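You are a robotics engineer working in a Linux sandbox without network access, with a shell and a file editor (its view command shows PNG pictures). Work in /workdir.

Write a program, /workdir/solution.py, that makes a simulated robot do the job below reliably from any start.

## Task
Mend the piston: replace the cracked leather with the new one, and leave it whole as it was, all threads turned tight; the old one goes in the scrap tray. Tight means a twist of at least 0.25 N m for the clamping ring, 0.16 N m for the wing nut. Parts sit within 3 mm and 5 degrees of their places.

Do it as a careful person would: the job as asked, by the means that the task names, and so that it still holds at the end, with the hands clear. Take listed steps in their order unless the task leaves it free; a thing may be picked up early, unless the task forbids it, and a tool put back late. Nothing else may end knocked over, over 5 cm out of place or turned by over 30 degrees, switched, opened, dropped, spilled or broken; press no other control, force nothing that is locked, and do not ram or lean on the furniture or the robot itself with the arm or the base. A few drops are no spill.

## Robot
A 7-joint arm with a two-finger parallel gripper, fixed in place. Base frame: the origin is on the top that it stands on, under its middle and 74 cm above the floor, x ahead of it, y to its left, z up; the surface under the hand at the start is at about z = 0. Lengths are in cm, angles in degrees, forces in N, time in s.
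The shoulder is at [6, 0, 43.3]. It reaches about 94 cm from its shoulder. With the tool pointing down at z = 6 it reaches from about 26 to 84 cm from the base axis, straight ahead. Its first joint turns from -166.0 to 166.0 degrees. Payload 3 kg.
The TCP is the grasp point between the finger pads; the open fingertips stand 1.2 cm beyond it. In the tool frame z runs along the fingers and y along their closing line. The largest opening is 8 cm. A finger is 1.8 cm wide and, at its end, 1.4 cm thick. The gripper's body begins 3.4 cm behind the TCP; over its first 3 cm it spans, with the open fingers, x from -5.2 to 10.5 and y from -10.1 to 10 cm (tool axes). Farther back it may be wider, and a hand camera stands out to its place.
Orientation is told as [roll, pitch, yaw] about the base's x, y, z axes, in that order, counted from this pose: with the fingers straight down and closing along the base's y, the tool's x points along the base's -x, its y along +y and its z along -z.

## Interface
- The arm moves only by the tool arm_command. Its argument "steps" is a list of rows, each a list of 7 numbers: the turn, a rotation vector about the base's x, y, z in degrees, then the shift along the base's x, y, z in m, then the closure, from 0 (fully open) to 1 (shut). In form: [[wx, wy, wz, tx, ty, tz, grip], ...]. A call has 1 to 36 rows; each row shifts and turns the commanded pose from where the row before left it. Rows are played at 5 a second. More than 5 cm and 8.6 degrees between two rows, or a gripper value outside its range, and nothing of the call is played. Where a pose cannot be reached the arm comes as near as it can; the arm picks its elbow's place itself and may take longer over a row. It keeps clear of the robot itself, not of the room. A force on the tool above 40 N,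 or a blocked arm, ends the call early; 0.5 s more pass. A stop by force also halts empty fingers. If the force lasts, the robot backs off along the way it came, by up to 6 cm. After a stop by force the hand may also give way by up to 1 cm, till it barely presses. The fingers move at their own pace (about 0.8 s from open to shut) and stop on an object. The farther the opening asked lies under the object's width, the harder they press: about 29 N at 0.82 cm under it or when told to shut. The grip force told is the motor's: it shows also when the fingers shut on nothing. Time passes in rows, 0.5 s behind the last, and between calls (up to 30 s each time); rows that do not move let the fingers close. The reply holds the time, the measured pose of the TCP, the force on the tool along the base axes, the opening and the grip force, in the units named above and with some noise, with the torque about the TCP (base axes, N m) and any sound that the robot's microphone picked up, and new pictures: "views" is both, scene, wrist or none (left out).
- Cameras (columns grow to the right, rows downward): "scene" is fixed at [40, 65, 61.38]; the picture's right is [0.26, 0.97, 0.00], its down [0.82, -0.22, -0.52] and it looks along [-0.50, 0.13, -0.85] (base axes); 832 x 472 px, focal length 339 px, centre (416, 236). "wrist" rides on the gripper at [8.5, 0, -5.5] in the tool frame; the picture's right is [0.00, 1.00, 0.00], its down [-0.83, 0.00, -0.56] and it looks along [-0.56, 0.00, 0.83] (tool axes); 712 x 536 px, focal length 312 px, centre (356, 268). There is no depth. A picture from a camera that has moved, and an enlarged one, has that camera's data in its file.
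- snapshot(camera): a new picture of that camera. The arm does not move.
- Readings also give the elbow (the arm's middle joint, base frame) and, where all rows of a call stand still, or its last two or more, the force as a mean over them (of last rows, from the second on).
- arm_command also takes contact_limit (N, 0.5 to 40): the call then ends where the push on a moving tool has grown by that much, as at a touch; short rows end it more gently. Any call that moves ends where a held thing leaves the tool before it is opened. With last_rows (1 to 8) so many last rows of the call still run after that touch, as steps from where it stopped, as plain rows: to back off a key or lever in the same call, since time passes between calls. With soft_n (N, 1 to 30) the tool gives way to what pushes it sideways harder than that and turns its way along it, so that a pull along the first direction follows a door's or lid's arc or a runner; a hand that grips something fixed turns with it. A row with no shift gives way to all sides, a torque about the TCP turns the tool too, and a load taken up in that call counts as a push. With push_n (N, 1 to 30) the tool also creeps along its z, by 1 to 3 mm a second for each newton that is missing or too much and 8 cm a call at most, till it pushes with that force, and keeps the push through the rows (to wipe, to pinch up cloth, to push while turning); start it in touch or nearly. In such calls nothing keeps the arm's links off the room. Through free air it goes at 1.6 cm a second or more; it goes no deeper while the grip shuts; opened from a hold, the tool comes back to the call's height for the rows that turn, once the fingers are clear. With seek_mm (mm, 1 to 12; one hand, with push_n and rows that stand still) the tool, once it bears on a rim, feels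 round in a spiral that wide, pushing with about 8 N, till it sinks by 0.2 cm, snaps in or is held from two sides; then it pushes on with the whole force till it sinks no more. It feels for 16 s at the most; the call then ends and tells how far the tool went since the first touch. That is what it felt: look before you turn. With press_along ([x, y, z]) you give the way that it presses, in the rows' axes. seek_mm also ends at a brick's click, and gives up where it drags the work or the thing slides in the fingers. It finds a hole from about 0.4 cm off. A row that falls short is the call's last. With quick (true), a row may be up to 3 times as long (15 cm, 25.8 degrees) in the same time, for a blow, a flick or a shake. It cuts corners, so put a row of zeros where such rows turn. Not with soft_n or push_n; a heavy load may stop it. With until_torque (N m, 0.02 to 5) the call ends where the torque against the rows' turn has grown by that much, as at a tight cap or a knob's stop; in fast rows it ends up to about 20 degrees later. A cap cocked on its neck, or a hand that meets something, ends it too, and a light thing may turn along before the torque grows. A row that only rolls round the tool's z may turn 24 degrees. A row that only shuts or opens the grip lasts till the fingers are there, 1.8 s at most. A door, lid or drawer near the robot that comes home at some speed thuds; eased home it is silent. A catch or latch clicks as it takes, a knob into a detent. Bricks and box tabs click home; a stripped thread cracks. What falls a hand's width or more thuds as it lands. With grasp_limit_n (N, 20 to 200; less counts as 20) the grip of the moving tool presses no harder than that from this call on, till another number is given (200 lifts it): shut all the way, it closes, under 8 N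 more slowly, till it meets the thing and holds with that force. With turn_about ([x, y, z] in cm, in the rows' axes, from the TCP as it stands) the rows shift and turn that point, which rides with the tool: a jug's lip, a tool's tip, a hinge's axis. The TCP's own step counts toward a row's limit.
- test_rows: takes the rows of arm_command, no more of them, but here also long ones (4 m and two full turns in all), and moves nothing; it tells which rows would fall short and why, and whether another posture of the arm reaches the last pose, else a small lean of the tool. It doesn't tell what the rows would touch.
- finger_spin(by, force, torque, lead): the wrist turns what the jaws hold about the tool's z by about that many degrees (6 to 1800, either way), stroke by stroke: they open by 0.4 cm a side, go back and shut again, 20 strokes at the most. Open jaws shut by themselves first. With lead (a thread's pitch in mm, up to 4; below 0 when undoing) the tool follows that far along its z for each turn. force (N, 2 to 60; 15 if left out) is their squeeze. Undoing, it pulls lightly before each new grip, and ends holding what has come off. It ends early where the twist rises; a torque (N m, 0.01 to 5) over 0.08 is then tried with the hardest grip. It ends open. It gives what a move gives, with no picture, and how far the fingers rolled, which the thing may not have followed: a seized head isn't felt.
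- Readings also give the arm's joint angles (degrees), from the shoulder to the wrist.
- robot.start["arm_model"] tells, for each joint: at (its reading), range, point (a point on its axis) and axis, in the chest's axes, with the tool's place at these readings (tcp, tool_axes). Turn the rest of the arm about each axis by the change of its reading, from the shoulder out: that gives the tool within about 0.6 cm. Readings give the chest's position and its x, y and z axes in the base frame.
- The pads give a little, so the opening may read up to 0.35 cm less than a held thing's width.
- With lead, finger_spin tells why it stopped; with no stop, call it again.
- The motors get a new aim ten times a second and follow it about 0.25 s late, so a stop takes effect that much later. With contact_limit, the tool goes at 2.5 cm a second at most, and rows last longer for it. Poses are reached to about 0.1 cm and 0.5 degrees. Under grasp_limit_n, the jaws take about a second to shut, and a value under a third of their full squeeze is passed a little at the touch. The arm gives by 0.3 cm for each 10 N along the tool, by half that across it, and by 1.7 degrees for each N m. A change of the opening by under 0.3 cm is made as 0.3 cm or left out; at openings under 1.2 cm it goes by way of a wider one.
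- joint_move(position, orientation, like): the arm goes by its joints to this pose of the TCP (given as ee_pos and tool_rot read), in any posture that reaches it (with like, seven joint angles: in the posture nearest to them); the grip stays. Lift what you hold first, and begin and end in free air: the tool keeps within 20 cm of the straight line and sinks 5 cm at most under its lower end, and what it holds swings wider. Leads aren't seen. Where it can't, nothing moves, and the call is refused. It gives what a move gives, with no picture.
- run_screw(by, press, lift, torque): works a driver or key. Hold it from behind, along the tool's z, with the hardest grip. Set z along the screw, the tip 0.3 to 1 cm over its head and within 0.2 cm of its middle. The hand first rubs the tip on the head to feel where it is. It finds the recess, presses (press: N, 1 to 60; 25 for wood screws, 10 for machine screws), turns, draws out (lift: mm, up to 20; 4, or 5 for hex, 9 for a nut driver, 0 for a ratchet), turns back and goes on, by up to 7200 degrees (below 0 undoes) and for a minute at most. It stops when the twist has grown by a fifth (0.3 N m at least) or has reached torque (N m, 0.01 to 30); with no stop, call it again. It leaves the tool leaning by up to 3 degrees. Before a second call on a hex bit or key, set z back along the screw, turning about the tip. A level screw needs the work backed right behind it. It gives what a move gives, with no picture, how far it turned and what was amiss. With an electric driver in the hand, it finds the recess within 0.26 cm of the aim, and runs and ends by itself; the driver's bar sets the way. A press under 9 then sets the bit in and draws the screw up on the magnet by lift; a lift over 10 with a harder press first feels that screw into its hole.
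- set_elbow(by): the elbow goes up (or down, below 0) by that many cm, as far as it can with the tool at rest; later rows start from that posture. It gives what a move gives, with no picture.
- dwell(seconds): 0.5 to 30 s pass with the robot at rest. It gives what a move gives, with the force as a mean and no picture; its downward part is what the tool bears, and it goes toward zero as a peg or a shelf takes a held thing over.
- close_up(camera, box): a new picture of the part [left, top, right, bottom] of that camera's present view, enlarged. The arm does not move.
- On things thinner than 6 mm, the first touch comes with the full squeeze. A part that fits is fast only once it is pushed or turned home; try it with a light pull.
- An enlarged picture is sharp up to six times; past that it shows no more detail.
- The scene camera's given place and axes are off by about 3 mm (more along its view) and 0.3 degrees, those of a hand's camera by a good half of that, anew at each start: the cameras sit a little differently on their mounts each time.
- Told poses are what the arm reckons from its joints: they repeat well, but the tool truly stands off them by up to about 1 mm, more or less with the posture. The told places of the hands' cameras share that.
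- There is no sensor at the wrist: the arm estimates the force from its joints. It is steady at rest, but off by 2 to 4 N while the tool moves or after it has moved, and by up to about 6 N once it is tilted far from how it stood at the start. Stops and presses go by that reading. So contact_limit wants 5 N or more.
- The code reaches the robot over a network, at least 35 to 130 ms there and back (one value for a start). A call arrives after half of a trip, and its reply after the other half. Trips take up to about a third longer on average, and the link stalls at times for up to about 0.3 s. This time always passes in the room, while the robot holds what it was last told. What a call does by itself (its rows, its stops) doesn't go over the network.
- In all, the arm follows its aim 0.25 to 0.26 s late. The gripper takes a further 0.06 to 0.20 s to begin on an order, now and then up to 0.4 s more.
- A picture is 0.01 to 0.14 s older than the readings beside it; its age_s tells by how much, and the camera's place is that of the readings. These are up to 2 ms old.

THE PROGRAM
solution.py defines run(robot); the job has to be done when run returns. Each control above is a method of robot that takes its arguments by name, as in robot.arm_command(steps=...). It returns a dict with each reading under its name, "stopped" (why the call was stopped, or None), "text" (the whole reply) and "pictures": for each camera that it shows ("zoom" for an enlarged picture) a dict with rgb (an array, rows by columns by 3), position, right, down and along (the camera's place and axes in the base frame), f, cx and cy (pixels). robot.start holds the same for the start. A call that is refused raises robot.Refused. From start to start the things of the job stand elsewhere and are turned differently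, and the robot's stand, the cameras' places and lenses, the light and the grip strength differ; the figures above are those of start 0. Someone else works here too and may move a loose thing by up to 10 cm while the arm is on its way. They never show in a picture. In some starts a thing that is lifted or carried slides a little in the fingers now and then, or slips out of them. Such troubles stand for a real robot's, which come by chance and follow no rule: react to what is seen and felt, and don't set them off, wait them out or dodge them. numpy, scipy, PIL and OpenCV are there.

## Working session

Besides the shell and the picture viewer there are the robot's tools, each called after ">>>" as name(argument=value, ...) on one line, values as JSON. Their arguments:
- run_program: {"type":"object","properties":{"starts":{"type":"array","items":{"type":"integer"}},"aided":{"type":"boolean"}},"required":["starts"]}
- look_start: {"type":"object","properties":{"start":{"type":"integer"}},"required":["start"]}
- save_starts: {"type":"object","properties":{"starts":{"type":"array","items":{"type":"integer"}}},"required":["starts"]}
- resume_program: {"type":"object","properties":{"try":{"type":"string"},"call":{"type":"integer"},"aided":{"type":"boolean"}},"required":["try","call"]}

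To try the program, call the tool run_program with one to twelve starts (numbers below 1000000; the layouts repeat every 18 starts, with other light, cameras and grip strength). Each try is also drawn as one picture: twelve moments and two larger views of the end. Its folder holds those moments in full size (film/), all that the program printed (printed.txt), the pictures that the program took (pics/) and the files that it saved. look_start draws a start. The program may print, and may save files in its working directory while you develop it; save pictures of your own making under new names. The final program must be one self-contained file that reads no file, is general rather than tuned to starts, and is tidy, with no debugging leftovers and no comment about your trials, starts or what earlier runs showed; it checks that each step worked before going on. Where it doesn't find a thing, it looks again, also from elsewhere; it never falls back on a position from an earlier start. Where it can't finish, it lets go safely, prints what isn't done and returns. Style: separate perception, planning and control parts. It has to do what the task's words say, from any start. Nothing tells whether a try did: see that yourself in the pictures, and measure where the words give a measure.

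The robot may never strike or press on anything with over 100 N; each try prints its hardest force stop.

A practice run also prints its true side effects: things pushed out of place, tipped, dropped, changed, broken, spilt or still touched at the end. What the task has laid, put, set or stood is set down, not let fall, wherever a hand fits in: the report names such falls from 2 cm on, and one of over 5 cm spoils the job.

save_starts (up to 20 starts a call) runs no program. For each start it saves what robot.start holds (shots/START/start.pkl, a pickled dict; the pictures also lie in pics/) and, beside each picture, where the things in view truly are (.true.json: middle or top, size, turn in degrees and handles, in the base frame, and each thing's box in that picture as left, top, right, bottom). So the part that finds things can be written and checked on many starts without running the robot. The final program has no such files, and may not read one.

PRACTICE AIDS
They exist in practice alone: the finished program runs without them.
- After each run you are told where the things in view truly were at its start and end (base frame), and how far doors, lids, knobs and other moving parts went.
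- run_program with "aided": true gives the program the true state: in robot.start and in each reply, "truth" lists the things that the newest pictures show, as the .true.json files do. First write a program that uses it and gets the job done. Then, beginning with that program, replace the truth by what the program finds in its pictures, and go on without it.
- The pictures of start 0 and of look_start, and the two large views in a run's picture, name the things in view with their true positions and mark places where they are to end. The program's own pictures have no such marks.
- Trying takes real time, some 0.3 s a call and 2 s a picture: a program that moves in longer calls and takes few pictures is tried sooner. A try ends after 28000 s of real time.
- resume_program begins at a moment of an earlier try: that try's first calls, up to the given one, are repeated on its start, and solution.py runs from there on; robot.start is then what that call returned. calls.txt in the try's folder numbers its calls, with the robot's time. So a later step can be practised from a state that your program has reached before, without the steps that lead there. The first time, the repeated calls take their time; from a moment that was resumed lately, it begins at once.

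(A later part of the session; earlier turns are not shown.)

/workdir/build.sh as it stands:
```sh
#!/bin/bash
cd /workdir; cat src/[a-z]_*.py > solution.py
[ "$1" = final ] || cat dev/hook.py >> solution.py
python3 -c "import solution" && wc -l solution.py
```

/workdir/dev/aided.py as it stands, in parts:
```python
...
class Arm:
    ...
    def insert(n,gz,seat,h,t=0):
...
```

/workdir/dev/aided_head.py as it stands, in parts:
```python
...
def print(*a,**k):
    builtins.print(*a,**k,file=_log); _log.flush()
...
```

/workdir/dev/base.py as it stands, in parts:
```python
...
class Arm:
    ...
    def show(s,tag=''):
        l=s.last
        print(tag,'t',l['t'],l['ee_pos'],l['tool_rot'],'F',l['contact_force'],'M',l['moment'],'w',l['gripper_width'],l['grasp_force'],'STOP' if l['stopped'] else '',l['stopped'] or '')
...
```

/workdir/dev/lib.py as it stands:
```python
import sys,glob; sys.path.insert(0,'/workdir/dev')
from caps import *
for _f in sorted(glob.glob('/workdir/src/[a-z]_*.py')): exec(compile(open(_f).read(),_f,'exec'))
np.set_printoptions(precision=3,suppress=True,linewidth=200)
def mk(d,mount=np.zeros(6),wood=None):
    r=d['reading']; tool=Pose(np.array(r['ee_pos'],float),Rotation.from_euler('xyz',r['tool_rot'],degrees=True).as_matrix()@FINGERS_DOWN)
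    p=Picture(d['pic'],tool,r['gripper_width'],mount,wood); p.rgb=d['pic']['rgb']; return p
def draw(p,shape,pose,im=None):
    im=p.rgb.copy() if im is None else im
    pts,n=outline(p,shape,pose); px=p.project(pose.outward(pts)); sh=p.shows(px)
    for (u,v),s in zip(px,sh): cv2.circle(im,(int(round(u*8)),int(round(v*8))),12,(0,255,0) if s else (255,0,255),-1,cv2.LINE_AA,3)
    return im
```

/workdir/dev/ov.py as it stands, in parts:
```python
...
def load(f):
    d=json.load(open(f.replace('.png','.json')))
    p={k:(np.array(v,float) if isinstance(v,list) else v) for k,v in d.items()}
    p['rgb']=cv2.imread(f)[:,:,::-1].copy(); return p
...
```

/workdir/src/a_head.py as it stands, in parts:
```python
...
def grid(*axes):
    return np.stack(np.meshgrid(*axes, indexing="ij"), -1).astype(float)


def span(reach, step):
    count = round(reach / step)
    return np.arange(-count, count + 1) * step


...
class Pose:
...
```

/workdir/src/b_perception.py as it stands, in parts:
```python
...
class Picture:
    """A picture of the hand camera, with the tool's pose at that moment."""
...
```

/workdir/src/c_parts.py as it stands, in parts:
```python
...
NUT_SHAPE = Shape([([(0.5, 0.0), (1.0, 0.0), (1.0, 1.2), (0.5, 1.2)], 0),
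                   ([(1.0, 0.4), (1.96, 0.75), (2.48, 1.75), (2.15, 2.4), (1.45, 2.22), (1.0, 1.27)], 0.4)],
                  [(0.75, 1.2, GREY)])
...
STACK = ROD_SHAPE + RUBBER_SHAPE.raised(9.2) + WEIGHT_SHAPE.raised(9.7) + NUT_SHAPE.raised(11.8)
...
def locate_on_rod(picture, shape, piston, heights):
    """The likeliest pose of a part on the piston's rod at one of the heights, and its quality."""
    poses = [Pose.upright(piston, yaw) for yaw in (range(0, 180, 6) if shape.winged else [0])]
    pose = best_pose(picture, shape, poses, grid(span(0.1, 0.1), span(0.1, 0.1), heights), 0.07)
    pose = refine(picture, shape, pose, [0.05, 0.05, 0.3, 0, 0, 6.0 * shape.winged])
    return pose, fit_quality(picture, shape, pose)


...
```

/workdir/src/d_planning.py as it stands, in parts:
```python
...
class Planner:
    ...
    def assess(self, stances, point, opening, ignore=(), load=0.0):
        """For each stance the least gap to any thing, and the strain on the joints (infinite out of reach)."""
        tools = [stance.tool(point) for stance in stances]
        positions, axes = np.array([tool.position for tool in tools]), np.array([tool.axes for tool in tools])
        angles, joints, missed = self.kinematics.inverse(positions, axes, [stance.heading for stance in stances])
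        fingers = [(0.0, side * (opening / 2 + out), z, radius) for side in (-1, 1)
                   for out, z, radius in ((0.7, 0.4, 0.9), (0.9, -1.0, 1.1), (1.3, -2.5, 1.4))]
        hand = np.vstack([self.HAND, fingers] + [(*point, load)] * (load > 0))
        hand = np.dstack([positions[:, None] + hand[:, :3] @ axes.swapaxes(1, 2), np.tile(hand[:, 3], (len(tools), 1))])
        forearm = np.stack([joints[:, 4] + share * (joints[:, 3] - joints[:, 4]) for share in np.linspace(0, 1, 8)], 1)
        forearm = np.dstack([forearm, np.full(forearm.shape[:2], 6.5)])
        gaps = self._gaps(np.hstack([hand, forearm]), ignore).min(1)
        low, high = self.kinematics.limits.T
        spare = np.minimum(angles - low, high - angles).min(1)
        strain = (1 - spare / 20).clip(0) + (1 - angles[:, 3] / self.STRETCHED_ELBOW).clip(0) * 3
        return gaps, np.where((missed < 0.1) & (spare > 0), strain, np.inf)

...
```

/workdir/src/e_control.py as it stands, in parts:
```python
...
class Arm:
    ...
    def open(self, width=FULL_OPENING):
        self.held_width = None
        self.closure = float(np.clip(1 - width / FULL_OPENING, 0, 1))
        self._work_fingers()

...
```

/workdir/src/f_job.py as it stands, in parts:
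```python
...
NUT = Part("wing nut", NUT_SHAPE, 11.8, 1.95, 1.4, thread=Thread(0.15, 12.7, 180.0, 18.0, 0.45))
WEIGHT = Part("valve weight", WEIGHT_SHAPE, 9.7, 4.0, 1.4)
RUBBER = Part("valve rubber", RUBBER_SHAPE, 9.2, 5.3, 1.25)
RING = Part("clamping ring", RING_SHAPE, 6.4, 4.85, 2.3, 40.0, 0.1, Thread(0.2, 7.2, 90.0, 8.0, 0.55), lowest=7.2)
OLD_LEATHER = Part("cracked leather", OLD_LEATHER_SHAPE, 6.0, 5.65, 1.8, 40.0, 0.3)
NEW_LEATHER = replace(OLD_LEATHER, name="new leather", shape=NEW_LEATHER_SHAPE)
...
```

```bash
cd /workdir; python3 - <<'E'
import re
p='src/d_planning.py'; s=open(p).read()
s=s.replace("hand = np.vstack([self.HAND, fingers] + [(*point, load)] * (load > 0))","hand = np.vstack([self.HAND, fingers + ([(*point, load)] if load else [])])")
open(p,'w').write(s)
E
cat dev/caps.py dev/mont.py
cat >> dev/lib.py <<'E'
import pickle
PARTS={p.name:p for p in (NUT,WEIGHT,RUBBER,RING,OLD_LEATHER,NEW_LEATHER)}
def hk(f):
    d=pickle.load(open(f,'rb')); d['pic']['rgb']=cv2.imdecode(d['pic']['rgb'],1)
    p=Picture(d['pic'],Pose(*d['tool']),d['opening'],d['mount'],d['wood']); p.rgb=d['pic']['rgb']; d['p']=p; d['f']=f
    d['pose']=Pose(*d['found'][:2]); d['q']=d['found'][2]
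    d['shape']=PARTS[d['name']].shape if d['name'] in PARTS else STACK
    return d
def sheet(ims,out,cols=3,w=520):
    ims=[cv2.resize(i,(w,int(w*536/712)),interpolation=cv2.INTER_AREA) for i in ims]
    while len(ims)%cols: ims.append(np.zeros_like(ims[0]))
    cv2.imwrite(out,np.vstack([np.hstack(ims[i:i+cols]) for i in range(0,len(ims),cols)])[:,:,::-1])
def lab(im,t):
    cv2.putText(im,t,(6,24),cv2.FONT_HERSHEY_SIMPLEX,0.75,(255,255,0),2); return im
E
cat > dev/show.py <<'E'
import sys; sys.path.insert(0,'/workdir/dev')
from lib import *
fs=[f for g in sys.argv[1:] for f in sorted(glob.glob(g))]
ims=[]
for f in fs:
    d=hk(f); im=d['p'].rgb.copy() if d['name']=='scrap tray' else draw(d['p'],d['shape'],d['pose'])
    ims.append(lab(im,f.split('/')[-2][:3]+' '+f.split('/')[-1][4:-4]+f" q{d['q']:.2f}"))
sheet(ims,'/workdir/pics/show.png',cols=min(len(ims),3 if len(ims)<10 else 4),w=712 if len(ims)<3 else 520 if len(ims)<10 else 420)
E
python3 dev/show.py 'runs/019_start1/cap_029*' 'runs/019_start1/cap_016*'; ./build.sh
```

```text
import pickle,glob,cv2,numpy as np
def caps(pattern):
    out=[]
    for f in sorted(glob.glob(pattern)):
        d=pickle.load(open(f,'rb')); d['pic']['rgb']=cv2.imdecode(d['pic']['rgb'],1); d['file']=f; out.append(d)
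    return out
def montage(f,ims,cols,sc):
    ims=[cv2.resize(i,None,fx=sc,fy=sc,interpolation=cv2.INTER_AREA) for i in ims]
    h=max(i.shape[0] for i in ims); w=max(i.shape[1] for i in ims); rows=(len(ims)+cols-1)//cols
    M=np.zeros((rows*h,cols*w,3),np.uint8)
    for k,i in enumerate(ims): M[k//cols*h:k//cols*h+i.shape[0],k%cols*w:k%cols*w+i.shape[1]]=i if i.ndim==3 else i[...,None]
    cv2.imwrite(f,M[:,:,::-1])
import sys
from PIL import Image
out=sys.argv[1]; cols=int(sys.argv[2]); sc=float(sys.argv[3]); fs=sys.argv[4:]
ims=[Image.open(f).convert('RGB') for f in fs]
w=int(max(i.width for i in ims)*sc); h=int(max(i.height for i in ims)*sc)
rows=(len(ims)+cols-1)//cols
M=Image.new('RGB',(w*cols,h*rows))
for k,i in enumerate(ims): M.paste(i.resize((int(i.width*sc),int(i.height*sc)),Image.LANCZOS),((k%cols)*w,(k//cols)*h))
M.save(out)
1361 solution.py
```

View /workdir/pics/show.png

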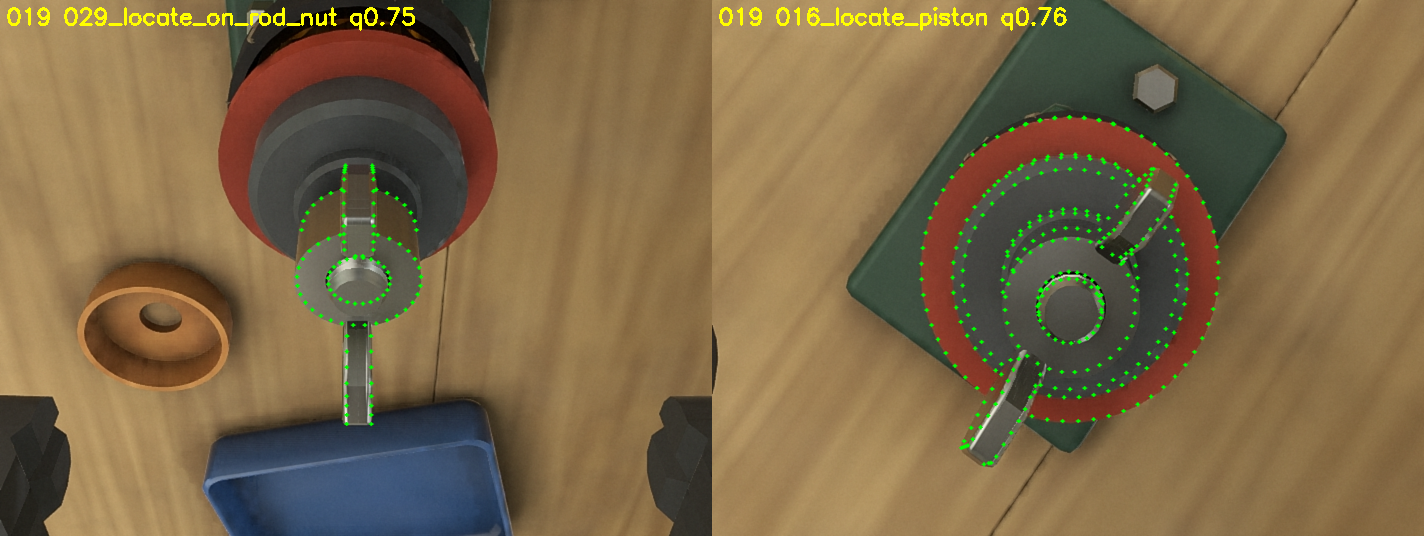

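```bash
cd /workdir; python3 - <<'E'
p='src/c_parts.py'; s=open(p).read()
s=s.replace("grid(span(0.1, 0.1), span(0.1, 0.1), heights), 0.07)","grid([0.0], [0.0], heights), 0.08)")
s=s.replace("[0.05, 0.05, 0.3, 0, 0, 6.0 * shape.winged]","[0, 0, 0.3, 0, 0, 6.0 * shape.winged]")
open(p,'w').write(s)
E
python3 - <<'E'
import sys; sys.path.insert(0,'/workdir/dev')
from lib import *
d=hk('runs/019_start1/cap_029_locate_on_rod_nut.pkl')
pose,q=locate_on_rod(d['p'],NUT_SHAPE,*d['args']); print(pose.position,pose.yaw,q,d['args'][0])
E
./build.sh
```

```text
[56.982 13.022 11.869] -0.6643383217820986 0.7332272903387477 [56.982 13.022  0.09 ]
1361 solution.py
```

>>> run_program(starts=[1,2,3], aided=true)

```text
start 1: the program ran to its end; ended at 1153 s after 612 calls; force stops 3, the hardest at 42 N; side effects: none; picture: runs/020_start1/film.png
truly, at the start (base frame, cm): new leather middle [70.6, 5.1, 0.9], turned -84.0 degrees; valve rubber middle [57.0, 13.0, 9.4], turned 0.0 degrees; valve weight middle [57.0, 13.0, 10.4], turned 0.0 degrees; clamping ring middle [57.0, 13.0, 7.8], turned 0.0 degrees; wing nut middle [57.0, 13.0, 13.0], turned 0.0 degrees; cracked leather middle [57.0, 13.0, 6.9], turned 0.0 degrees; pist scrap top [82.3, 13.6, 0.4], turned 104.0 degrees; leaflet middle [23.5, 42.8, 13.3], turned 0.0 degrees
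truly, at the end (base frame, cm): new leather middle [57.0, 13.0, 6.9], turned 31.0 degrees; valve rubber middle [57.0, 13.0, 9.6], turned 1.0 degrees; valve weight middle [57.0, 13.0, 10.6], turned 1.0 degrees; clamping ring middle [57.0, 13.0, 7.9], turned -59.0 degrees; wing nut middle [57.0, 13.0, 13.0], turned 1.0 degrees; cracked leather middle [82.5, 13.5, 1.3], turned 118.0 degrees; pist scrap top [82.3, 13.6, 0.4], turned 104.0 degrees; scrap tray middle [82.3, 13.6, 1.3], turned 104.0 degrees; parts rest middle [30.0, 10.0, 1.1], turned 0.0 degrees
setback 328 the clamping ring has not taken its thread
setback 566 the part slipped from the fingers
setback 580 the part slipped from the fingers
setback 592 the part slipped from the fingers
The piston has its new leather, and the cracked one is in the scrap tray.

start 2: the program ran to its end; ended at 1034 s after 537 calls; force stops 0; side effects: none; picture: runs/020_start2/film.png
truly, at the start (base frame, cm): new leather middle [59.8, 31.0, 0.9], turned 36.0 degrees; valve rubber middle [42.0, 23.0, 9.4], turned 0.0 degrees; valve weight middle [42.0, 23.0, 10.4], turned 0.0 degrees; clamping ring middle [42.0, 23.0, 7.8], turned 0.0 degrees; wing nut middle [42.0, 23.0, 13.0], turned 0.0 degrees; cracked leather middle [42.0, 23.0, 6.9], turned 0.0 degrees; pist scrap top [69.3, 10.7, 0.4], turned 98.0 degrees; scrap tray middle [69.3, 10.7, 1.3], turned 98.0 degrees
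truly, at the end (base frame, cm): new leather middle [42.0, 23.0, 6.8], turned 58.0 degrees; valve rubber middle [41.9, 23.0, 9.4], turned 0.0 degrees; valve weight middle [42.1, 23.0, 10.4], turned 0.0 degrees; clamping ring middle [42.0, 23.0, 7.8], turned 65.0 degrees; wing nut middle [42.0, 23.0, 13.0], turned 178.0 degrees; cracked leather middle [68.2, 11.0, 1.3], turned 1.0 degrees; pist scrap top [69.3, 10.7, 0.4], turned 98.0 degrees; parts rest middle [15.0, 20.0, 1.1], turned 0.0 degrees; leaflet middle [18.9, 48.3, 13.3], turned 10.0 degrees; scrap tray middle [69.3, 10.7, 1.3], turned 98.0 degrees
The piston has its new leather, and the cracked one is in the scrap tray.

start 3: the program ran to its end; ended at 266 s after 168 calls; force stops 3, the hardest at 40 N; side effects: none; picture: runs/020_start3/film.png
truly, at the start (base frame, cm): new leather middle [55.6, 25.4, 0.9], turned -133.0 degrees; valve rubber middle [47.0, 23.0, 9.4], turned 0.0 degrees; valve weight middle [47.0, 23.0, 10.4], turned 0.0 degrees; clamping ring middle [47.0, 23.0, 7.8], turned 0.0 degrees; wing nut middle [47.0, 23.0, 13.0], turned 0.0 degrees; cracked leather middle [47.0, 23.0, 6.9], turned 0.0 degrees; pist scrap top [85.3, 24.5, 0.4], turned -14.0 degrees; leaflet middle [27.6, 48.3, 13.3], turned -4.0 degrees; parts rest middle [20.0, 20.0, 1.1], turned 0.0 degrees
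truly, at the end (base frame, cm): new leather middle [55.6, 25.4, 0.9], turned -133.0 degrees; valve rubber middle [47.0, 23.0, 9.4], turned 0.0 degrees; valve weight middle [47.0, 23.0, 10.4], turned 0.0 degrees; clamping ring middle [47.0, 23.0, 7.8], turned 0.0 degrees; wing nut middle [47.0, 23.0, 13.9], turned 3.0 degrees; cracked leather middle [47.0, 23.0, 6.9], turned 0.0 degrees; pist scrap top [85.3, 24.5, 0.4], turned -14.0 degrees; parts rest middle [20.0, 20.0, 1.1], turned 0.0 degrees; leaflet middle [27.6, 48.3, 13.3], turned -4.0 degrees; scrap tray middle [85.3, 24.5, 1.3], turned -14.0 degrees
setback 104 the part slipped from the fingers
setback 116 the wing nut does not turn
setback 129 the wing nut does not turn
setback 142 the part slipped from the fingers
setback 154 the part slipped from the fingers
setback 166 the wing nut does not turn
Stopped because the wing nut does not turn. Not done: take off the wing nut; take off the valve weight; take off the valve rubber; take off the clamping ring; put the cracked leather in the scrap tray; fit the new leather; fit the clamping ring; fit the valve rubber; fit the valve weight; fit the wing nut; clear the hand.
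```

```bash
cd /workdir; grep -hE "SEE|STEP|!!|piston \[" runs/020_start1/log.txt | cut -c1-190; echo; grep -hE "SEE|STEP|!!|piston \[" runs/020_start2/log.txt | cut -c1-190
```

```text
STEP look_over None
  SEE locate piston q 0.73 at [56.98, 12.88, 0.0] yaw 0 lean 0.0  pic 0 3.9s
  SEE locate piston q 0.73 at [56.96, 12.97, 0.0] yaw 1 lean 0.0  pic 4 1.4s
  SEE locate_tray scrap tray q 0.93 at [82.29, 13.37, 0.0] yaw 105 lean 0.0  pic 4 0.2s
  SEE locate new leather q 0.73 at [70.55, 5.0, 0.0] yaw 0 lean 0.0 err [-0.05, -0.1, -0.05] true tilt 0 yaw -84.0 pic 4 0.7s
  SEE locate piston q 0.76 at [57.03, 13.05, 0.0] yaw 0 lean 0.0  pic 16 0.3s
  piston [56.98, 13.01, 0.08] 0.8 mount [0.03, -0.03, 0.0, 0.02, 0.08, -0.13] lean 35.29097142647288
STEP take_off wing nut
  SEE locate_on_rod wing nut q 0.73 at [56.98, 13.01, 11.8] yaw -1 lean 0.0 err [-0.02, 0.01, -0.0] true tilt 0 yaw 0.0 pic 29 0.1s
  SEE locate_held wing nut q 0.79 at [61.19, -3.48, 4.19] yaw 1 lean 0.8 err [-0.32, 0.02, 0.29] true tilt 0 yaw -179.0 pic 108 0.1s
STEP take_off valve weight
  SEE locate_on_rod valve weight q 0.65 at [56.98, 13.01, 9.81] yaw 0 lean 0.0 err [-0.02, 0.01, 0.16] true tilt 0 yaw 0.0 pic 115 0.0s
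  SEE locate_held valve weight q 0.74 at [49.55, -1.94, 3.96] yaw 38 lean 0.3 err [-0.05, 0.06, 0.11] true tilt 0 yaw 38.0 pic 126 0.2s
STEP take_off valve rubber
  SEE locate_on_rod valve rubber q 0.76 at [56.98, 13.01, 9.29] yaw 0 lean 0.0 err [-0.02, 0.01, 0.14] true tilt 0 yaw 0.0 pic 133 0.0s
  SEE locate_held valve rubber q 0.86 at [65.98, 26.64, 4.23] yaw 35 lean 0.4 err [-0.01, 0.04, 0.08] true tilt 0 yaw 34.0 pic 144 0.2s
STEP take_off clamping ring
  SEE locate_on_rod clamping ring q 0.74 at [56.98, 13.01, 6.43] yaw 0 lean 0.0 err [-0.02, 0.01, 0.03] true tilt 0 yaw 0.0 pic 151 0.0s
  SEE locate_held clamping ring q 0.64 at [54.15, -11.15, 3.73] yaw -54 lean 2.5 err [0.1, -0.11, -0.28] true tilt 0 yaw -39.0 pic 261 0.2s
STEP scrap cracked leather
  SEE locate_on_rod cracked leather q 0.72 at [56.98, 13.01, 6.03] yaw 0 lean 0.0 err [-0.02, 0.01, -0.02] true tilt 0 yaw 0.0 pic 268 0.0s
  SEE locate_tray scrap tray q 0.95 at [82.41, 13.59, 0.0] yaw 105 lean 0.0  pic 280 0.2s
  SEE locate_tray scrap tray q 0.70 at [82.41, 13.61, 0.0] yaw 105 lean 0.0  pic 289 0.2s
  SEE locate cracked leather q 0.80 at [82.45, 13.48, 0.4] yaw 0 lean 0.0 err [-0.05, -0.02, -0.05] true tilt 0 yaw 118.0 pic 290 0.1s
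STEP fit new leather
  SEE locate new leather q 0.77 at [70.56, 5.07, 0.0] yaw 0 lean 0.0 err [-0.04, -0.03, -0.05] true tilt 0 yaw -84.0 pic 294 0.0s
  SEE locate_held new leather q 0.80 at [56.99, 13.05, 14.68] yaw 35 lean 1.7 err [0.0, 0.07, 0.13] true tilt 0 yaw 48.0 pic 303 0.3s
  SEE locate_on_rod new leather q 0.76 at [56.98, 13.01, 6.0] yaw 0 lean 0.0 err [-0.02, 0.01, -0.05] true tilt 0 yaw 48.0 pic 310 0.0s
STEP fit clamping ring
  SEE locate clamping ring q 0.76 at [54.02, -11.09, 0.0] yaw 0 lean 0.0 err [0.02, -0.09, 0.0] true tilt 0 yaw -39.0 pic 315 0.0s
  SEE locate_held clamping ring q 0.74 at [56.98, 13.26, 14.23] yaw 80 lean 3.4 err [0.07, 0.18, -0.37] true tilt 0 yaw 97.0 pic 324 0.2s
  !!SETBACK the clamping ring has not taken its thread [56.9, 12.8, 9.4] yaw 6.0 tilt 1
  SEE locate_held clamping ring q 0.60 at [54.09, -11.1, 3.8] yaw -54 lean 1.5 err [0.05, -0.1, -0.2] true tilt 1 yaw -39.0 pic 333 0.2s
STEP fit clamping ring
  SEE locate clamping ring q 0.76 at [54.01, -11.0, 0.0] yaw 0 lean 0.0 err [0.01, -0.0, 0.0] true tilt 0 yaw -39.0 pic 339 0.0s
  SEE locate_held clamping ring q 0.71 at [56.94, 12.81, 14.65] yaw 80 lean 4.5 err [0.04, -0.08, 0.04] true tilt 0 yaw 95.0 pic 348 0.2s
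  SEE locate_on_rod clamping ring q 0.77 at [56.98, 13.01, 6.5] yaw 0 lean 0.0 err [-0.02, 0.01, 0.0] true tilt 0 yaw -59.0 pic 450 0.0s
STEP fit valve rubber
  SEE locate valve rubber q 0.88 at [66.12, 26.66, 0.0] yaw 0 lean 0.0 err [0.02, 0.06, -0.05] true tilt 0 yaw 34.0 pic 455 0.0s
  SEE locate_held valve rubber q 0.87 at [56.98, 13.06, 14.64] yaw 1 lean 0.6 err [0.08, 0.06, 0.09] true tilt 0 yaw 0.0 pic 464 0.2s
  SEE locate_on_rod valve rubber q 0.78 at [56.98, 13.01, 9.28] yaw 0 lean 0.0 err [-0.02, 0.01, -0.07] true tilt 0 yaw 1.0 pic 471 0.0s
STEP fit valve weight
  SEE locate valve weight q 0.74 at [49.59, -1.87, 0.0] yaw 0 lean 0.0 err [-0.01, 0.13, -0.05] true tilt 0 yaw 38.0 pic 476 0.0s
  SEE locate_held valve weight q 0.72 at [56.81, 12.98, 14.7] yaw 1 lean 0.2 err [0.01, -0.03, 0.15] true tilt 0 yaw 1.0 pic 485 0.2s
  SEE locate_on_rod valve weight q 0.67 at [56.98, 13.01, 9.86] yaw 0 lean 0.0 err [-0.02, 0.01, 0.01] true tilt 0 yaw 1.0 pic 492 0.0s
STEP fit wing nut
  SEE locate wing nut q 0.72 at [61.57, -3.48, 0.0] yaw 1 lean 0.0 err [0.07, 0.02, 0.0] true tilt 0 yaw -179.0 pic 497 0.1s
  SEE locate_held wing nut q 0.81 at [57.2, 13.08, 14.9] yaw 180 lean 0.7 err [0.21, 0.08, 0.3] true tilt 0 yaw 1.0 pic 506 0.1s
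  !!SETBACK the part slipped from the fingers [57.0, 13.0, 13.0] yaw 9.0 tilt 0
STEP fit wing nut
  SEE locate_on_rod wing nut q 0.76 at [56.98, 13.01, 11.86] yaw 9 lean 0.0 err [-0.02, 0.01, 0.06] true tilt 0 yaw 9.0 pic 572 0.1s
  !!SETBACK the part slipped from the fingers [57.0, 13.0, 13.0] yaw 1.0 tilt 0
STEP fit wing nut
  SEE locate_on_rod wing nut q 0.77 at [56.98, 13.01, 11.84] yaw 1 lean 0.0 err [-0.02, 0.01, 0.04] true tilt 0 yaw 1.0 pic 585 0.1s
  !!SETBACK the part slipped from the fingers [57.0, 13.0, 13.0] yaw 2.0 tilt 0
STEP fit wing nut
  SEE locate_on_rod wing nut q 0.77 at [56.98, 13.01, 11.84] yaw 2 lean 0.0 err [-0.02, 0.01, 0.04] true tilt 0 yaw 2.0 pic 597 0.1s
  SEE locate_on_rod wing nut q 0.75 at [56.98, 13.01, 11.86] yaw 1 lean 0.0 err [-0.02, 0.01, 0.06] true tilt 0 yaw 1.0 pic 611 0.1s
STEP withdraw None
  piston [56.98, 13.01, 0.08] 0.8 mount [0.03, -0.03, 0.0, 0.02, 0.08, -0.13] lean 35.29097142647288

STEP look_over None
  SEE locate piston q 0.75 at [42.06, 22.9, 0.0] yaw 0 lean 0.0  pic 0 3.7s
  SEE locate piston q 0.75 at [42.0, 22.93, 0.0] yaw -1 lean 0.0  pic 4 1.3s
  SEE locate_tray scrap tray q 0.65 at [69.25, 10.8, 0.0] yaw 99 lean 0.0  pic 4 0.2s
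  SEE locate_tray scrap tray q 0.72 at [69.17, 10.71, 0.0] yaw 96 lean 0.0  pic 7 0.2s
  SEE locate new leather q 0.76 at [59.76, 30.94, 0.0] yaw 0 lean 0.0 err [-0.04, -0.06, -0.05] true tilt 0 yaw 36.0 pic 4 0.6s
  SEE locate piston q 0.76 at [41.88, 22.92, 0.0] yaw -1 lean 0.0  pic 16 0.3s
  piston [42.13, 23.07, 0.1] -0.8 mount [-0.11, -0.01, -0.34, 0.1, 0.12, -0.37] lean 18.499751643432433
STEP take_off wing nut
  SEE locate_on_rod wing nut q 0.73 at [42.13, 23.07, 11.86] yaw 0 lean 0.0 err [0.13, 0.07, 0.06] true tilt 0 yaw 0.0 pic 29 0.1s
  SEE locate_held wing nut q 0.78 at [53.82, 11.08, 4.18] yaw 0 lean 1.1 err [-0.19, 0.06, 0.38] true tilt 0 yaw -180.0 pic 108 0.1s
STEP take_off valve weight
  SEE locate_on_rod valve weight q 0.69 at [42.13, 23.07, 9.85] yaw 0 lean 0.0 err [0.13, 0.07, 0.2] true tilt 0 yaw 0.0 pic 115 0.0s
  SEE locate_held valve weight q 0.73 at [43.69, 6.53, 4.03] yaw 21 lean 0.3 err [0.19, 0.03, 0.08] true tilt 0 yaw 21.0 pic 126 0.2s
STEP take_off valve rubber
  SEE locate_on_rod valve rubber q 0.76 at [42.13, 23.07, 9.39] yaw 0 lean 0.0 err [0.13, 0.07, 0.24] true tilt 0 yaw 0.0 pic 133 0.0s
  SEE locate_held valve rubber q 0.87 at [57.23, 20.15, 3.87] yaw -65 lean 0.3 err [0.12, 0.04, 0.12] true tilt 0 yaw -65.0 pic 144 0.2s
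STEP take_off clamping ring
  SEE locate_on_rod clamping ring q 0.76 at [42.13, 23.07, 6.52] yaw 0 lean 0.0 err [0.13, 0.07, 0.12] true tilt 0 yaw 0.0 pic 151 0.0s
  SEE locate_held clamping ring q 0.74 at [34.53, 9.68, 3.81] yaw 157 lean 2.2 err [-0.03, 0.15, -0.19] true tilt 0 yaw 176.0 pic 261 0.2s
STEP scrap cracked leather
  SEE locate_on_rod cracked leather q 0.73 at [42.13, 23.07, 6.13] yaw 0 lean 0.0 err [0.13, 0.07, 0.08] true tilt 0 yaw 0.0 pic 268 0.0s
  !!MOVED cracked leather [42.  23.  18.7] -> [73.  14.9 18.7] tilt 9
  SEE locate_tray scrap tray q 0.86 at [69.39, 10.77, 0.0] yaw 99 lean 0.0  pic 280 0.2s
  SEE locate_tray scrap tray q 0.73 at [69.53, 10.85, 0.0] yaw 99 lean 0.0  pic 289 0.2s
  SEE locate cracked leather q 0.78 at [68.29, 11.03, 0.4] yaw 0 lean 0.0 err [0.09, 0.03, -0.05] true tilt 0 yaw 1.0 pic 290 0.1s
STEP fit new leather
  SEE locate new leather q 0.77 at [59.96, 31.05, 0.0] yaw 0 lean 0.0 err [0.16, 0.05, -0.05] true tilt 0 yaw 36.0 pic 294 0.0s
  SEE locate_held new leather q 0.80 at [42.15, 23.05, 14.79] yaw 18 lean 1.5 err [0.17, 0.06, 0.14] true tilt 0 yaw 59.0 pic 303 0.3s
  SEE locate_on_rod new leather q 0.77 at [42.13, 23.07, 6.18] yaw 0 lean 0.0 err [0.13, 0.07, 0.13] true tilt 0 yaw 58.0 pic 310 0.0s
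STEP fit clamping ring
  SEE locate clamping ring q 0.86 at [34.74, 9.57, 0.0] yaw 0 lean 0.0 err [0.04, 0.17, 0.0] true tilt 0 yaw 176.0 pic 315 0.0s
  SEE locate_held clamping ring q 0.67 at [42.23, 23.15, 14.36] yaw 63 lean 0.9 err [0.15, 0.15, -0.24] true tilt 0 yaw 83.0 pic 324 0.2s
  SEE locate_on_rod clamping ring q 0.76 at [42.13, 23.07, 6.51] yaw 0 lean 0.0 err [0.13, 0.07, 0.11] true tilt 0 yaw 65.0 pic 409 0.0s
STEP fit valve rubber
  SEE locate valve rubber q 0.89 at [57.2, 20.08, 0.0] yaw 0 lean 0.0 err [0.1, -0.02, -0.05] true tilt 0 yaw -65.0 pic 414 0.0s
  SEE locate_held valve rubber q 0.87 at [42.2, 23.13, 14.69] yaw -1 lean 0.3 err [0.2, 0.13, 0.14] true tilt 0 yaw 0.0 pic 423 0.2s
  SEE locate_on_rod valve rubber q 0.78 at [42.13, 23.07, 9.23] yaw 0 lean 0.0 err [0.23, 0.07, 0.08] true tilt 0 yaw 0.0 pic 430 0.0s
STEP fit valve weight
  SEE locate valve weight q 0.74 at [43.76, 6.6, 0.0] yaw 0 lean 0.0 err [0.16, 0.1, -0.05] true tilt 0 yaw 22.0 pic 435 0.0s
  SEE locate_held valve weight q 0.74 at [42.22, 23.09, 14.72] yaw -1 lean 0.1 err [0.12, 0.1, 0.17] true tilt 0 yaw 0.0 pic 444 0.3s
  SEE locate_on_rod valve weight q 0.69 at [42.13, 23.07, 9.89] yaw 0 lean 0.0 err [0.03, 0.07, 0.24] true tilt 0 yaw 0.0 pic 451 0.0s
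STEP fit wing nut
  !!MOVED wing nut [53.9 11.   1.2] -> [53.6 16.9  1.2] tilt 0
  SEE locate wing nut q 0.00 at [53.19, 8.77, 0.0] yaw 0 lean 0.0 err [-0.41, -8.23, 0.0] true tilt 0 yaw 179.0 pic 456 0.5s
  !!MOVED wing nut [53.6 17.   1.2] -> [53.5 18.   1.2] tilt 0
  SEE locate wing nut q 0.78 at [53.66, 18.05, -0.0] yaw 1 lean 0.0 err [0.16, 0.05, -0.0] true tilt 0 yaw -180.0 pic 459 0.9s
  SEE locate wing nut q 0.75 at [53.6, 18.05, -0.0] yaw 0 lean 0.0 err [0.1, 0.05, -0.0] true tilt 0 yaw -180.0 pic 463 0.1s
  SEE locate_held wing nut q 0.81 at [42.54, 23.1, 15.01] yaw 180 lean 0.8 err [0.45, 0.09, 0.31] true tilt 0 yaw 179.0 pic 472 0.1s
  SEE locate_on_rod wing nut q 0.79 at [42.13, 23.07, 11.9] yaw -1 lean 0.0 err [0.13, 0.07, 0.1] true tilt 0 yaw 178.0 pic 536 0.1s
STEP withdraw None
  piston [42.13, 23.07, 0.1] -0.8 mount [-0.11, -0.01, -0.34, 0.1, 0.12, -0.37] lean 18.499751643432433
```

```bash
cd /workdir; awk '$1>=96 && $1<=132' runs/020_start3/log.txt | cut -c1-230; grep -E "SEE|piston \[" runs/020_start3/log.txt | cut -c1-190 | tail -8
```

```text
96 unscrew<lift_off<take_off t 158.3 [47.04, 22.98, 14.03] [0.0, 0.3, -179.8] F [5.4, 1.7, -0.6] Mz 0.02 w 1.93 held [-0.04, -0.02, 0.23] z13.8 y-179.0 t0 
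97 comes_up<unscrew<lift_off t 159.3 [47.04, 22.98, 14.03] [0.0, 0.3, -179.8] F [7.8, 2.4, -9.1] Mz 0.0 w 1.93 held [-0.04, -0.02, 0.23] z13.8 y-179.0 t0 
98 comes_up<unscrew<lift_off t 160.2 [47.04, 22.98, 14.03] [0.0, 0.3, -179.8] F [4.9, 1.0, -0.9] Mz 0.01 w 1.93 held [-0.04, -0.02, 0.23] z13.8 y-179.0 t0 
99 open<regrip<unscrew t 162.0 [47.04, 23.0, 14.03] [0.0, 0.2, -179.9] F [1.7, 1.0, -0.7] Mz -0.06 w 6.7  
100 move_freely<regrip<unscrew t 164.8 [46.97, 22.96, 14.11] [-0.1, 0.1, -0.6] F [1.4, -0.6, 1.1] Mz -0.05 w 6.7  
101 grip<close_on<regrip t 166.1 [46.97, 22.99, 14.11] [-0.2, 0.1, -0.4] F [1.4, 0.3, 1.1] Mz -0.03 w 1.93 held [-0.03, 0.01, 0.31] z13.8 y-179.0 t0 
102 unscrew<lift_off<take_off t 168.9 [46.98, 22.98, 14.19] [0.0, 0.4, 179.8] F [3.6, 0.8, 1.2] Mz 0.08 w 1.93 held [0.02, -0.02, 0.29] z13.9 y1.0 t0 
103 comes_up<unscrew<lift_off t 169.8 [46.95, 22.97, 14.58] [0.0, 0.4, 179.9] F [2.2, -0.2, -0.1] Mz -0.1 w 1.93 held [-0.05, -0.03, 0.28] z14.3 y1.0 t0 
104 rise<rise_clear<lift_off t 171.2 [46.95, 22.98, 16.07] [0.0, 0.3, 179.7] F [0.6, 0.3, 0.7] Mz -0.09 w 0.0 held [0.04, -0.02, 2.17] z13.9 y0.0 t0 in row 4: the held thing left the tool; the commanded pose is 
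105 open<free_hand<_attempt t 172.8 [46.92, 22.99, 16.05] [0.0, 0.3, 179.7] F [1.0, 0.4, 0.8] Mz -0.03 w 7.96  
106 rise<rise_clear<free_hand t 173.9 [46.89, 22.96, 16.98] [0.0, 0.3, 179.7] F [0.8, -0.1, 0.2] Mz -0.15 w 7.96  
107 move_freely<travel<on_rod t 175.1 [46.96, 22.94, 21.94] [0.0, 0.4, 179.7] F [0.8, 0.5, -1.4] Mz 0.02 w 7.96  
108 move_freely<travel<on_rod t 176.3 [46.87, 23.01, 16.99] [0.1, 0.1, 179.7] F [0.9, -1.4, 2.8] Mz -0.01 w 7.96  
110 open<take_hold<lift_off t 177.4 [46.87, 22.99, 17.0] [0.1, 0.1, 179.7] F [0.9, -1.3, 2.9] Mz 0.0 w 6.66  
111 move_freely<travel<take_hold t 178.4 [46.92, 22.96, 19.42] [0.1, 0.2, 179.7] F [1.9, 0.1, 0.5] Mz -0.04 w 6.66  
112 move_freely<travel<take_hold t 183.7 [46.92, 23.04, 16.2] [-0.1, -0.3, -0.3] F [2.0, -2.6, 1.6] Mz -0.02 w 6.66  
113 lower<take_hold<lift_off t 185.3 [46.93, 22.98, 14.25] [-0.2, -0.2, 0.4] F [0.9, -1.0, 1.3] Mz 0.1 w 6.66  
114 move_freely<take_hold<lift_off t 186.2 [46.93, 22.97, 14.24] [-0.2, -0.2, 0.4] F [0.8, -1.0, 1.2] Mz 0.09 w 6.66  
115 grip<close_on<take_hold t 187.8 [46.93, 22.99, 14.24] [-0.2, -0.2, 0.4] F [1.0, -0.6, 1.3] Mz 0.09 w 1.93 held [-0.07, 0.01, 0.34] z13.9 y0.0 t0 
116 unscrew<lift_off<take_off t 190.5 [46.16, 22.56, 14.12] [0.3, 0.4, 69.6] F [-2.6, -2.1, 1.1] Mz -0.77 w 3.28 held [-0.71, -0.64, 0.21] z13.9 y3.0 t0 in row 7: the force on the tool passed its limit at 40 N (the 
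117 open<free_hand<_attempt t 191.7 [46.19, 22.59, 14.16] [0.4, 0.0, 70.2] F [1.5, -0.5, 1.5] Mz -0.04 w 7.98  
118 rise<rise_clear<free_hand t 193.6 [46.17, 22.6, 17.03] [-0.1, 0.1, 70.2] F [0.6, -0.7, -1.3] Mz -0.01 w 7.98  
119 move_freely<travel<on_rod t 194.8 [46.16, 22.59, 22.01] [0.0, 0.1, 70.2] F [0.6, -1.0, 0.2] Mz -0.11 w 7.98  
120 move_freely<travel<on_rod t 195.8 [46.93, 23.0, 22.1] [-0.1, 0.1, 70.3] F [0.1, -2.2, 0.5] Mz -0.05 w 7.98  
121 move_freely<travel<on_rod t 197.0 [46.96, 22.91, 17.03] [0.0, -0.3, 69.7] F [2.2, -0.8, 1.1] Mz 0.05 w 7.98  
123 open<take_hold<lift_off t 198.1 [46.95, 22.94, 17.04] [0.0, -0.4, 69.7] F [1.9, -0.2, 0.6] Mz 0.06 w 6.68  
124 move_freely<travel<take_hold t 199.1 [46.99, 22.97, 19.4] [-0.1, -0.4, 69.7] F [-0.1, -1.8, -0.4] Mz -0.01 w 6.68  
125 move_freely<travel<take_hold t 201.6 [46.97, 22.89, 16.2] [0.3, -0.1, 1.9] F [1.5, -0.3, 1.7] Mz -0.07 w 6.68  
126 lower<take_hold<lift_off t 203.4 [46.96, 22.97, 14.16] [-0.2, 0.2, 2.4] F [1.3, -0.6, 1.6] Mz -0.01 w 6.68  
127 move_freely<take_hold<lift_off t 204.4 [46.95, 22.95, 14.17] [-0.2, 0.1, 2.3] F [1.4, -0.8, 1.5] Mz -0.01 w 6.68  
128 grip<close_on<take_hold t 205.7 [46.95, 22.99, 14.17] [-0.2, 0.1, 2.4] F [1.3, 1.0, 1.5] Mz 0.01 w 1.93 held [-0.05, 0.01, 0.27] z13.9 y3.0 t0 
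129 unscrew<lift_off<take_off t 208.3 [46.14, 22.54, 14.05] [0.1, 0.9, 69.9] F [-3.0, -1.3, -0.1] Mz -0.37 w 3.3 held [-0.73, -0.65, 0.14] z13.9 y3.0 t0 in row 7: the force on the tool passed its limit at 40 N (the 
130 open<free_hand<_attempt t 210.1 [46.14, 22.54, 14.05] [0.0, 0.9, 69.8] F [3.0, -0.2, -0.1] Mz -0.01 w 8.0  
131 rise<rise_clear<free_hand t 212.1 [46.2, 22.59, 17.05] [0.3, 0.5, 69.8] F [0.2, 0.5, -0.8] Mz 0.02 w 8.0  
132 move_freely<travel<on_rod t 213.3 [46.2, 22.6, 22.08] [0.3, 0.4, 69.8] F [0.3, -1.0, 0.7] Mz 0.2 w 8.0  
  SEE locate piston q 0.67 at [47.36, 22.94, 0.0] yaw -0 lean 0.0  pic 16 0.3s
  piston [46.93, 22.96, 0.01] 0.3 mount [-0.17, 0.04, 0.46, 0.12, 0.41, -0.13] lean 10.37226161080747
  SEE locate_on_rod wing nut q 0.73 at [46.93, 22.96, 11.78] yaw -1 lean 0.0 err [-0.07, -0.04, -0.02] true tilt 0 yaw 0.0 pic 29 0.1s
  SEE locate_on_rod wing nut q 0.79 at [46.93, 22.96, 12.82] yaw 0 lean 0.0 err [-0.07, -0.04, 0.12] true tilt 0 yaw 0.0 pic 109 0.1s
  SEE locate_on_rod wing nut q 0.82 at [46.93, 22.96, 12.76] yaw 2 lean 0.0 err [-0.07, -0.04, 0.06] true tilt 0 yaw 3.0 pic 122 0.1s
  SEE locate_on_rod wing nut q 0.82 at [46.93, 22.96, 12.72] yaw 2 lean 0.0 err [-0.07, -0.04, 0.02] true tilt 0 yaw 3.0 pic 135 0.1s
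  SEE locate_on_rod wing nut q 0.77 at [46.93, 22.96, 12.72] yaw 4 lean 0.0 err [-0.07, -0.04, 0.02] true tilt 0 yaw 3.0 pic 147 0.1s
  SEE locate_on_rod wing nut q 0.79 at [46.93, 22.96, 12.72] yaw 3 lean 0.0 err [-0.07, -0.04, 0.02] true tilt 0 yaw 3.0 pic 159 0.1s
```

```bash
cd /workdir; awk '$1>=139 && $1<=168' runs/020_start3/log.txt | cut -c1-250 | grep -v "travel"; awk '$1>=35 && $1<=60' runs/020_start3/log.txt | cut -c1-250 | grep -E "unscrew<lift_off<take|grip<"
```

```text
139 lower<take_hold<lift_off t 222.0 [46.99, 22.96, 14.13] [0.2, -0.1, 1.4] F [1.8, -1.8, 1.6] Mz -0.06 w 6.7  
140 move_freely<take_hold<lift_off t 223.0 [46.96, 22.94, 14.11] [0.2, -0.1, 1.4] F [1.7, -2.1, 1.5] Mz -0.05 w 6.7  
141 grip<close_on<take_hold t 224.3 [46.96, 22.98, 14.11] [0.2, -0.1, 1.4] F [1.4, -0.2, 1.3] Mz -0.01 w 1.93 held [-0.04, 0.02, 0.21] z13.9 y3.0 t0 
142 unscrew<lift_off<take_off t 226.6 [47.69, 21.18, 14.07] [-0.1, 0.5, 106.1] F [-0.3, -7.9, 2.0] Mz -0.13 w 0.0 held [-1.94, 0.16, 0.15] z13.9 y3.0 t0 in row 9: the held thing left the tool; the commanded pose is 
143 open<free_hand<_attempt t 228.5 [47.71, 21.19, 14.06] [-0.1, 0.6, 106.1] F [-1.2, 0.4, 0.4] Mz -0.15 w 8.0  
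144 rise<rise_clear<free_hand t 230.5 [47.67, 21.48, 17.03] [-0.1, 0.6, 106.1] F [0.3, 0.0, -1.4] Mz -0.09 w 8.0  
148 open<take_hold<lift_off t 233.6 [46.88, 23.11, 17.01] [-0.1, -0.3, 106.1] F [1.3, 0.0, 1.8] Mz -0.17 w 6.7  
151 lower<take_hold<lift_off t 239.7 [46.94, 22.95, 14.1] [-0.1, -0.2, 3.5] F [2.1, -0.2, 3.1] Mz 0.21 w 6.7  
152 move_freely<take_hold<lift_off t 240.7 [46.92, 22.95, 14.1] [-0.1, -0.2, 3.5] F [1.8, -0.4, 3.0] Mz 0.2 w 6.7  
153 grip<close_on<take_hold t 242.0 [46.92, 22.98, 14.1] [0.0, -0.2, 3.5] F [2.2, 0.6, 2.7] Mz 0.22 w 1.93 held [-0.08, 0.02, 0.2] z13.9 y3.0 t0 
154 unscrew<lift_off<take_off t 244.2 [47.51, 21.1, 13.99] [0.6, 0.4, 106.2] F [1.6, -1.2, 0.0] Mz 0.15 w 0.0 held [-1.97, -0.04, 0.08] z13.9 y3.0 t0 in row 8: the held thing left the tool; the commanded pose is 
155 open<free_hand<_attempt t 246.0 [47.45, 21.11, 13.96] [0.7, 0.4, 106.0] F [2.2, -0.8, 0.5] Mz 0.2 w 8.0  
156 rise<rise_clear<free_hand t 248.2 [47.47, 21.25, 17.04] [0.2, 0.4, 106.0] F [0.3, -1.1, -0.7] Mz -0.06 w 8.0  
160 open<take_hold<lift_off t 251.4 [46.89, 23.02, 17.01] [-0.3, -0.1, 106.0] F [1.7, -1.3, 1.2] Mz 0.09 w 6.7  
163 lower<take_hold<lift_off t 257.7 [46.94, 23.04, 14.09] [-0.1, 0.0, 2.6] F [0.7, -1.5, 2.9] Mz -0.03 w 6.7  
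164 move_freely<take_hold<lift_off t 258.7 [46.93, 23.03, 14.1] [-0.1, 0.0, 2.6] F [0.7, -1.6, 2.9] Mz -0.03 w 6.7  
165 grip<close_on<take_hold t 260.1 [46.94, 22.98, 14.07] [-0.2, 0.0, 2.6] F [1.1, -3.8, 2.5] Mz -0.06 w 1.93 held [-0.06, 0.02, 0.17] z13.9 y3.0 t0 
166 unscrew<lift_off<take_off t 262.6 [46.12, 22.59, 14.01] [0.4, 0.9, 68.6] F [-1.6, -0.6, 1.0] Mz -0.37 w 3.3 held [-0.7, -0.67, 0.09] z13.9 y3.0 t0 in row 7: the force on the tool passed its limit at 40 N (the 
167 open<free_hand<<module> t 263.8 [46.21, 22.55, 14.21] [0.5, 0.5, 68.5] F [0.6, 0.1, 0.4] Mz -0.04 w 7.98  
168 rise<rise_clear<free_hand t 265.8 [46.16, 22.55, 17.11] [-0.2, 0.6, 68.5] F [0.1, -1.1, -0.2] Mz -0.21 w 7.98  
35 grip<close_on<take_hold t 53.0 [46.97, 23.0, 13.19] [0.1, 0.1, -0.9] F [1.4, -0.8, 3.4] Mz 0.0 w 1.93 held [-0.03, 0.0, 0.19] z13.0 y0.0 t0 
36 unscrew<lift_off<take_off t 55.8 [47.04, 23.01, 13.26] [-0.1, 0.0, 179.6] F [1.8, -0.9, 1.8] Mz -0.16 w 1.93 held [-0.04, 0.01, 0.16] z13.1 y178.0 t0 
39 open<regrip<unscrew t 59.0 [46.95, 22.98, 13.27] [-0.2, -0.5, 179.2] F [-0.5, -2.0, 1.3] Mz -0.05 w 6.64  
40 move_freely<regrip<unscrew t 61.8 [46.95, 23.0, 13.27] [0.1, -0.3, -1.3] F [0.3, -0.3, 0.8] Mz -0.21 w 6.64  
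41 grip<close_on<regrip t 63.1 [46.91, 22.99, 13.29] [0.0, -0.3, -0.8] F [0.6, -0.1, 0.3] Mz -0.2 w 1.93 held [-0.09, 0.01, 0.19] z13.1 y178.0 t0 
42 unscrew<lift_off<take_off t 65.9 [47.06, 23.0, 13.38] [0.0, 0.0, 179.7] F [3.3, 0.6, 2.0] Mz -0.01 w 1.93 held [-0.06, 0.0, 0.18] z13.2 y-1.0 t0 
45 open<regrip<unscrew t 69.2 [46.96, 23.0, 13.38] [0.0, 0.0, 179.8] F [1.5, -0.3, 2.3] Mz 0.04 w 6.7  
46 move_freely<regrip<unscrew t 71.9 [46.93, 22.97, 13.39] [0.1, 0.0, -0.5] F [-0.2, -0.9, -0.1] Mz 0.03 w 6.7  
47 grip<close_on<regrip t 73.5 [46.92, 23.0, 13.39] [0.1, 0.0, -0.4] F [0.2, 0.4, -0.1] Mz 0.0 w 1.93 held [-0.08, 0.0, 0.19] z13.2 y-1.0 t0 
48 unscrew<lift_off<take_off t 76.3 [47.08, 23.0, 13.46] [-0.1, 0.2, 179.9] F [2.9, 0.5, -0.6] Mz 0.06 w 1.93 held [-0.08, 0.0, 0.26] z13.2 y179.0 t0 
51 open<regrip<unscrew t 79.7 [46.95, 22.95, 13.51] [-0.1, 0.1, 179.3] F [1.4, -1.2, -0.3] Mz 0.04 w 6.72  
52 move_freely<regrip<unscrew t 82.5 [46.91, 22.98, 13.48] [0.0, -0.2, -1.0] F [-0.3, -0.4, 1.1] Mz 0.02 w 6.72  
53 grip<close_on<regrip t 83.8 [46.91, 23.0, 13.49] [-0.1, -0.2, -0.7] F [-0.4, 0.0, 1.0] Mz 0.01 w 1.93 held [-0.09, 0.0, 0.29] z13.2 y179.0 t0 
54 unscrew<lift_off<take_off t 86.6 [47.1, 22.99, 13.58] [-0.1, 0.2, 179.8] F [3.8, 0.0, 0.3] Mz -0.1 w 1.93 held [-0.1, -0.01, 0.28] z13.3 y-1.0 t0 
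57 open<regrip<unscrew t 90.3 [47.1, 23.0, 13.58] [-0.1, 0.3, -180.0] F [1.0, -0.5, 0.2] Mz -0.09 w 6.61  
58 move_freely<regrip<unscrew t 93.1 [46.93, 23.01, 13.58] [0.1, 0.0, -0.5] F [-0.6, 0.0, 1.0] Mz 0.09 w 6.61  
59 grip<close_on<regrip t 94.4 [46.92, 23.0, 13.65] [0.1, -0.1, -0.3] F [0.1, -0.7, 1.3] Mz 0.07 w 1.93 held [-0.08, -0.0, 0.35] z13.3 y-1.0 t0 
60 unscrew<lift_off<take_off t 97.2 [47.07, 23.0, 13.73] [-0.1, 0.2, 179.8] F [3.0, -1.9, 0.5] Mz 0.01 w 1.93 held [-0.07, 0.0, 0.33] z13.4 y180.0 t0 
```

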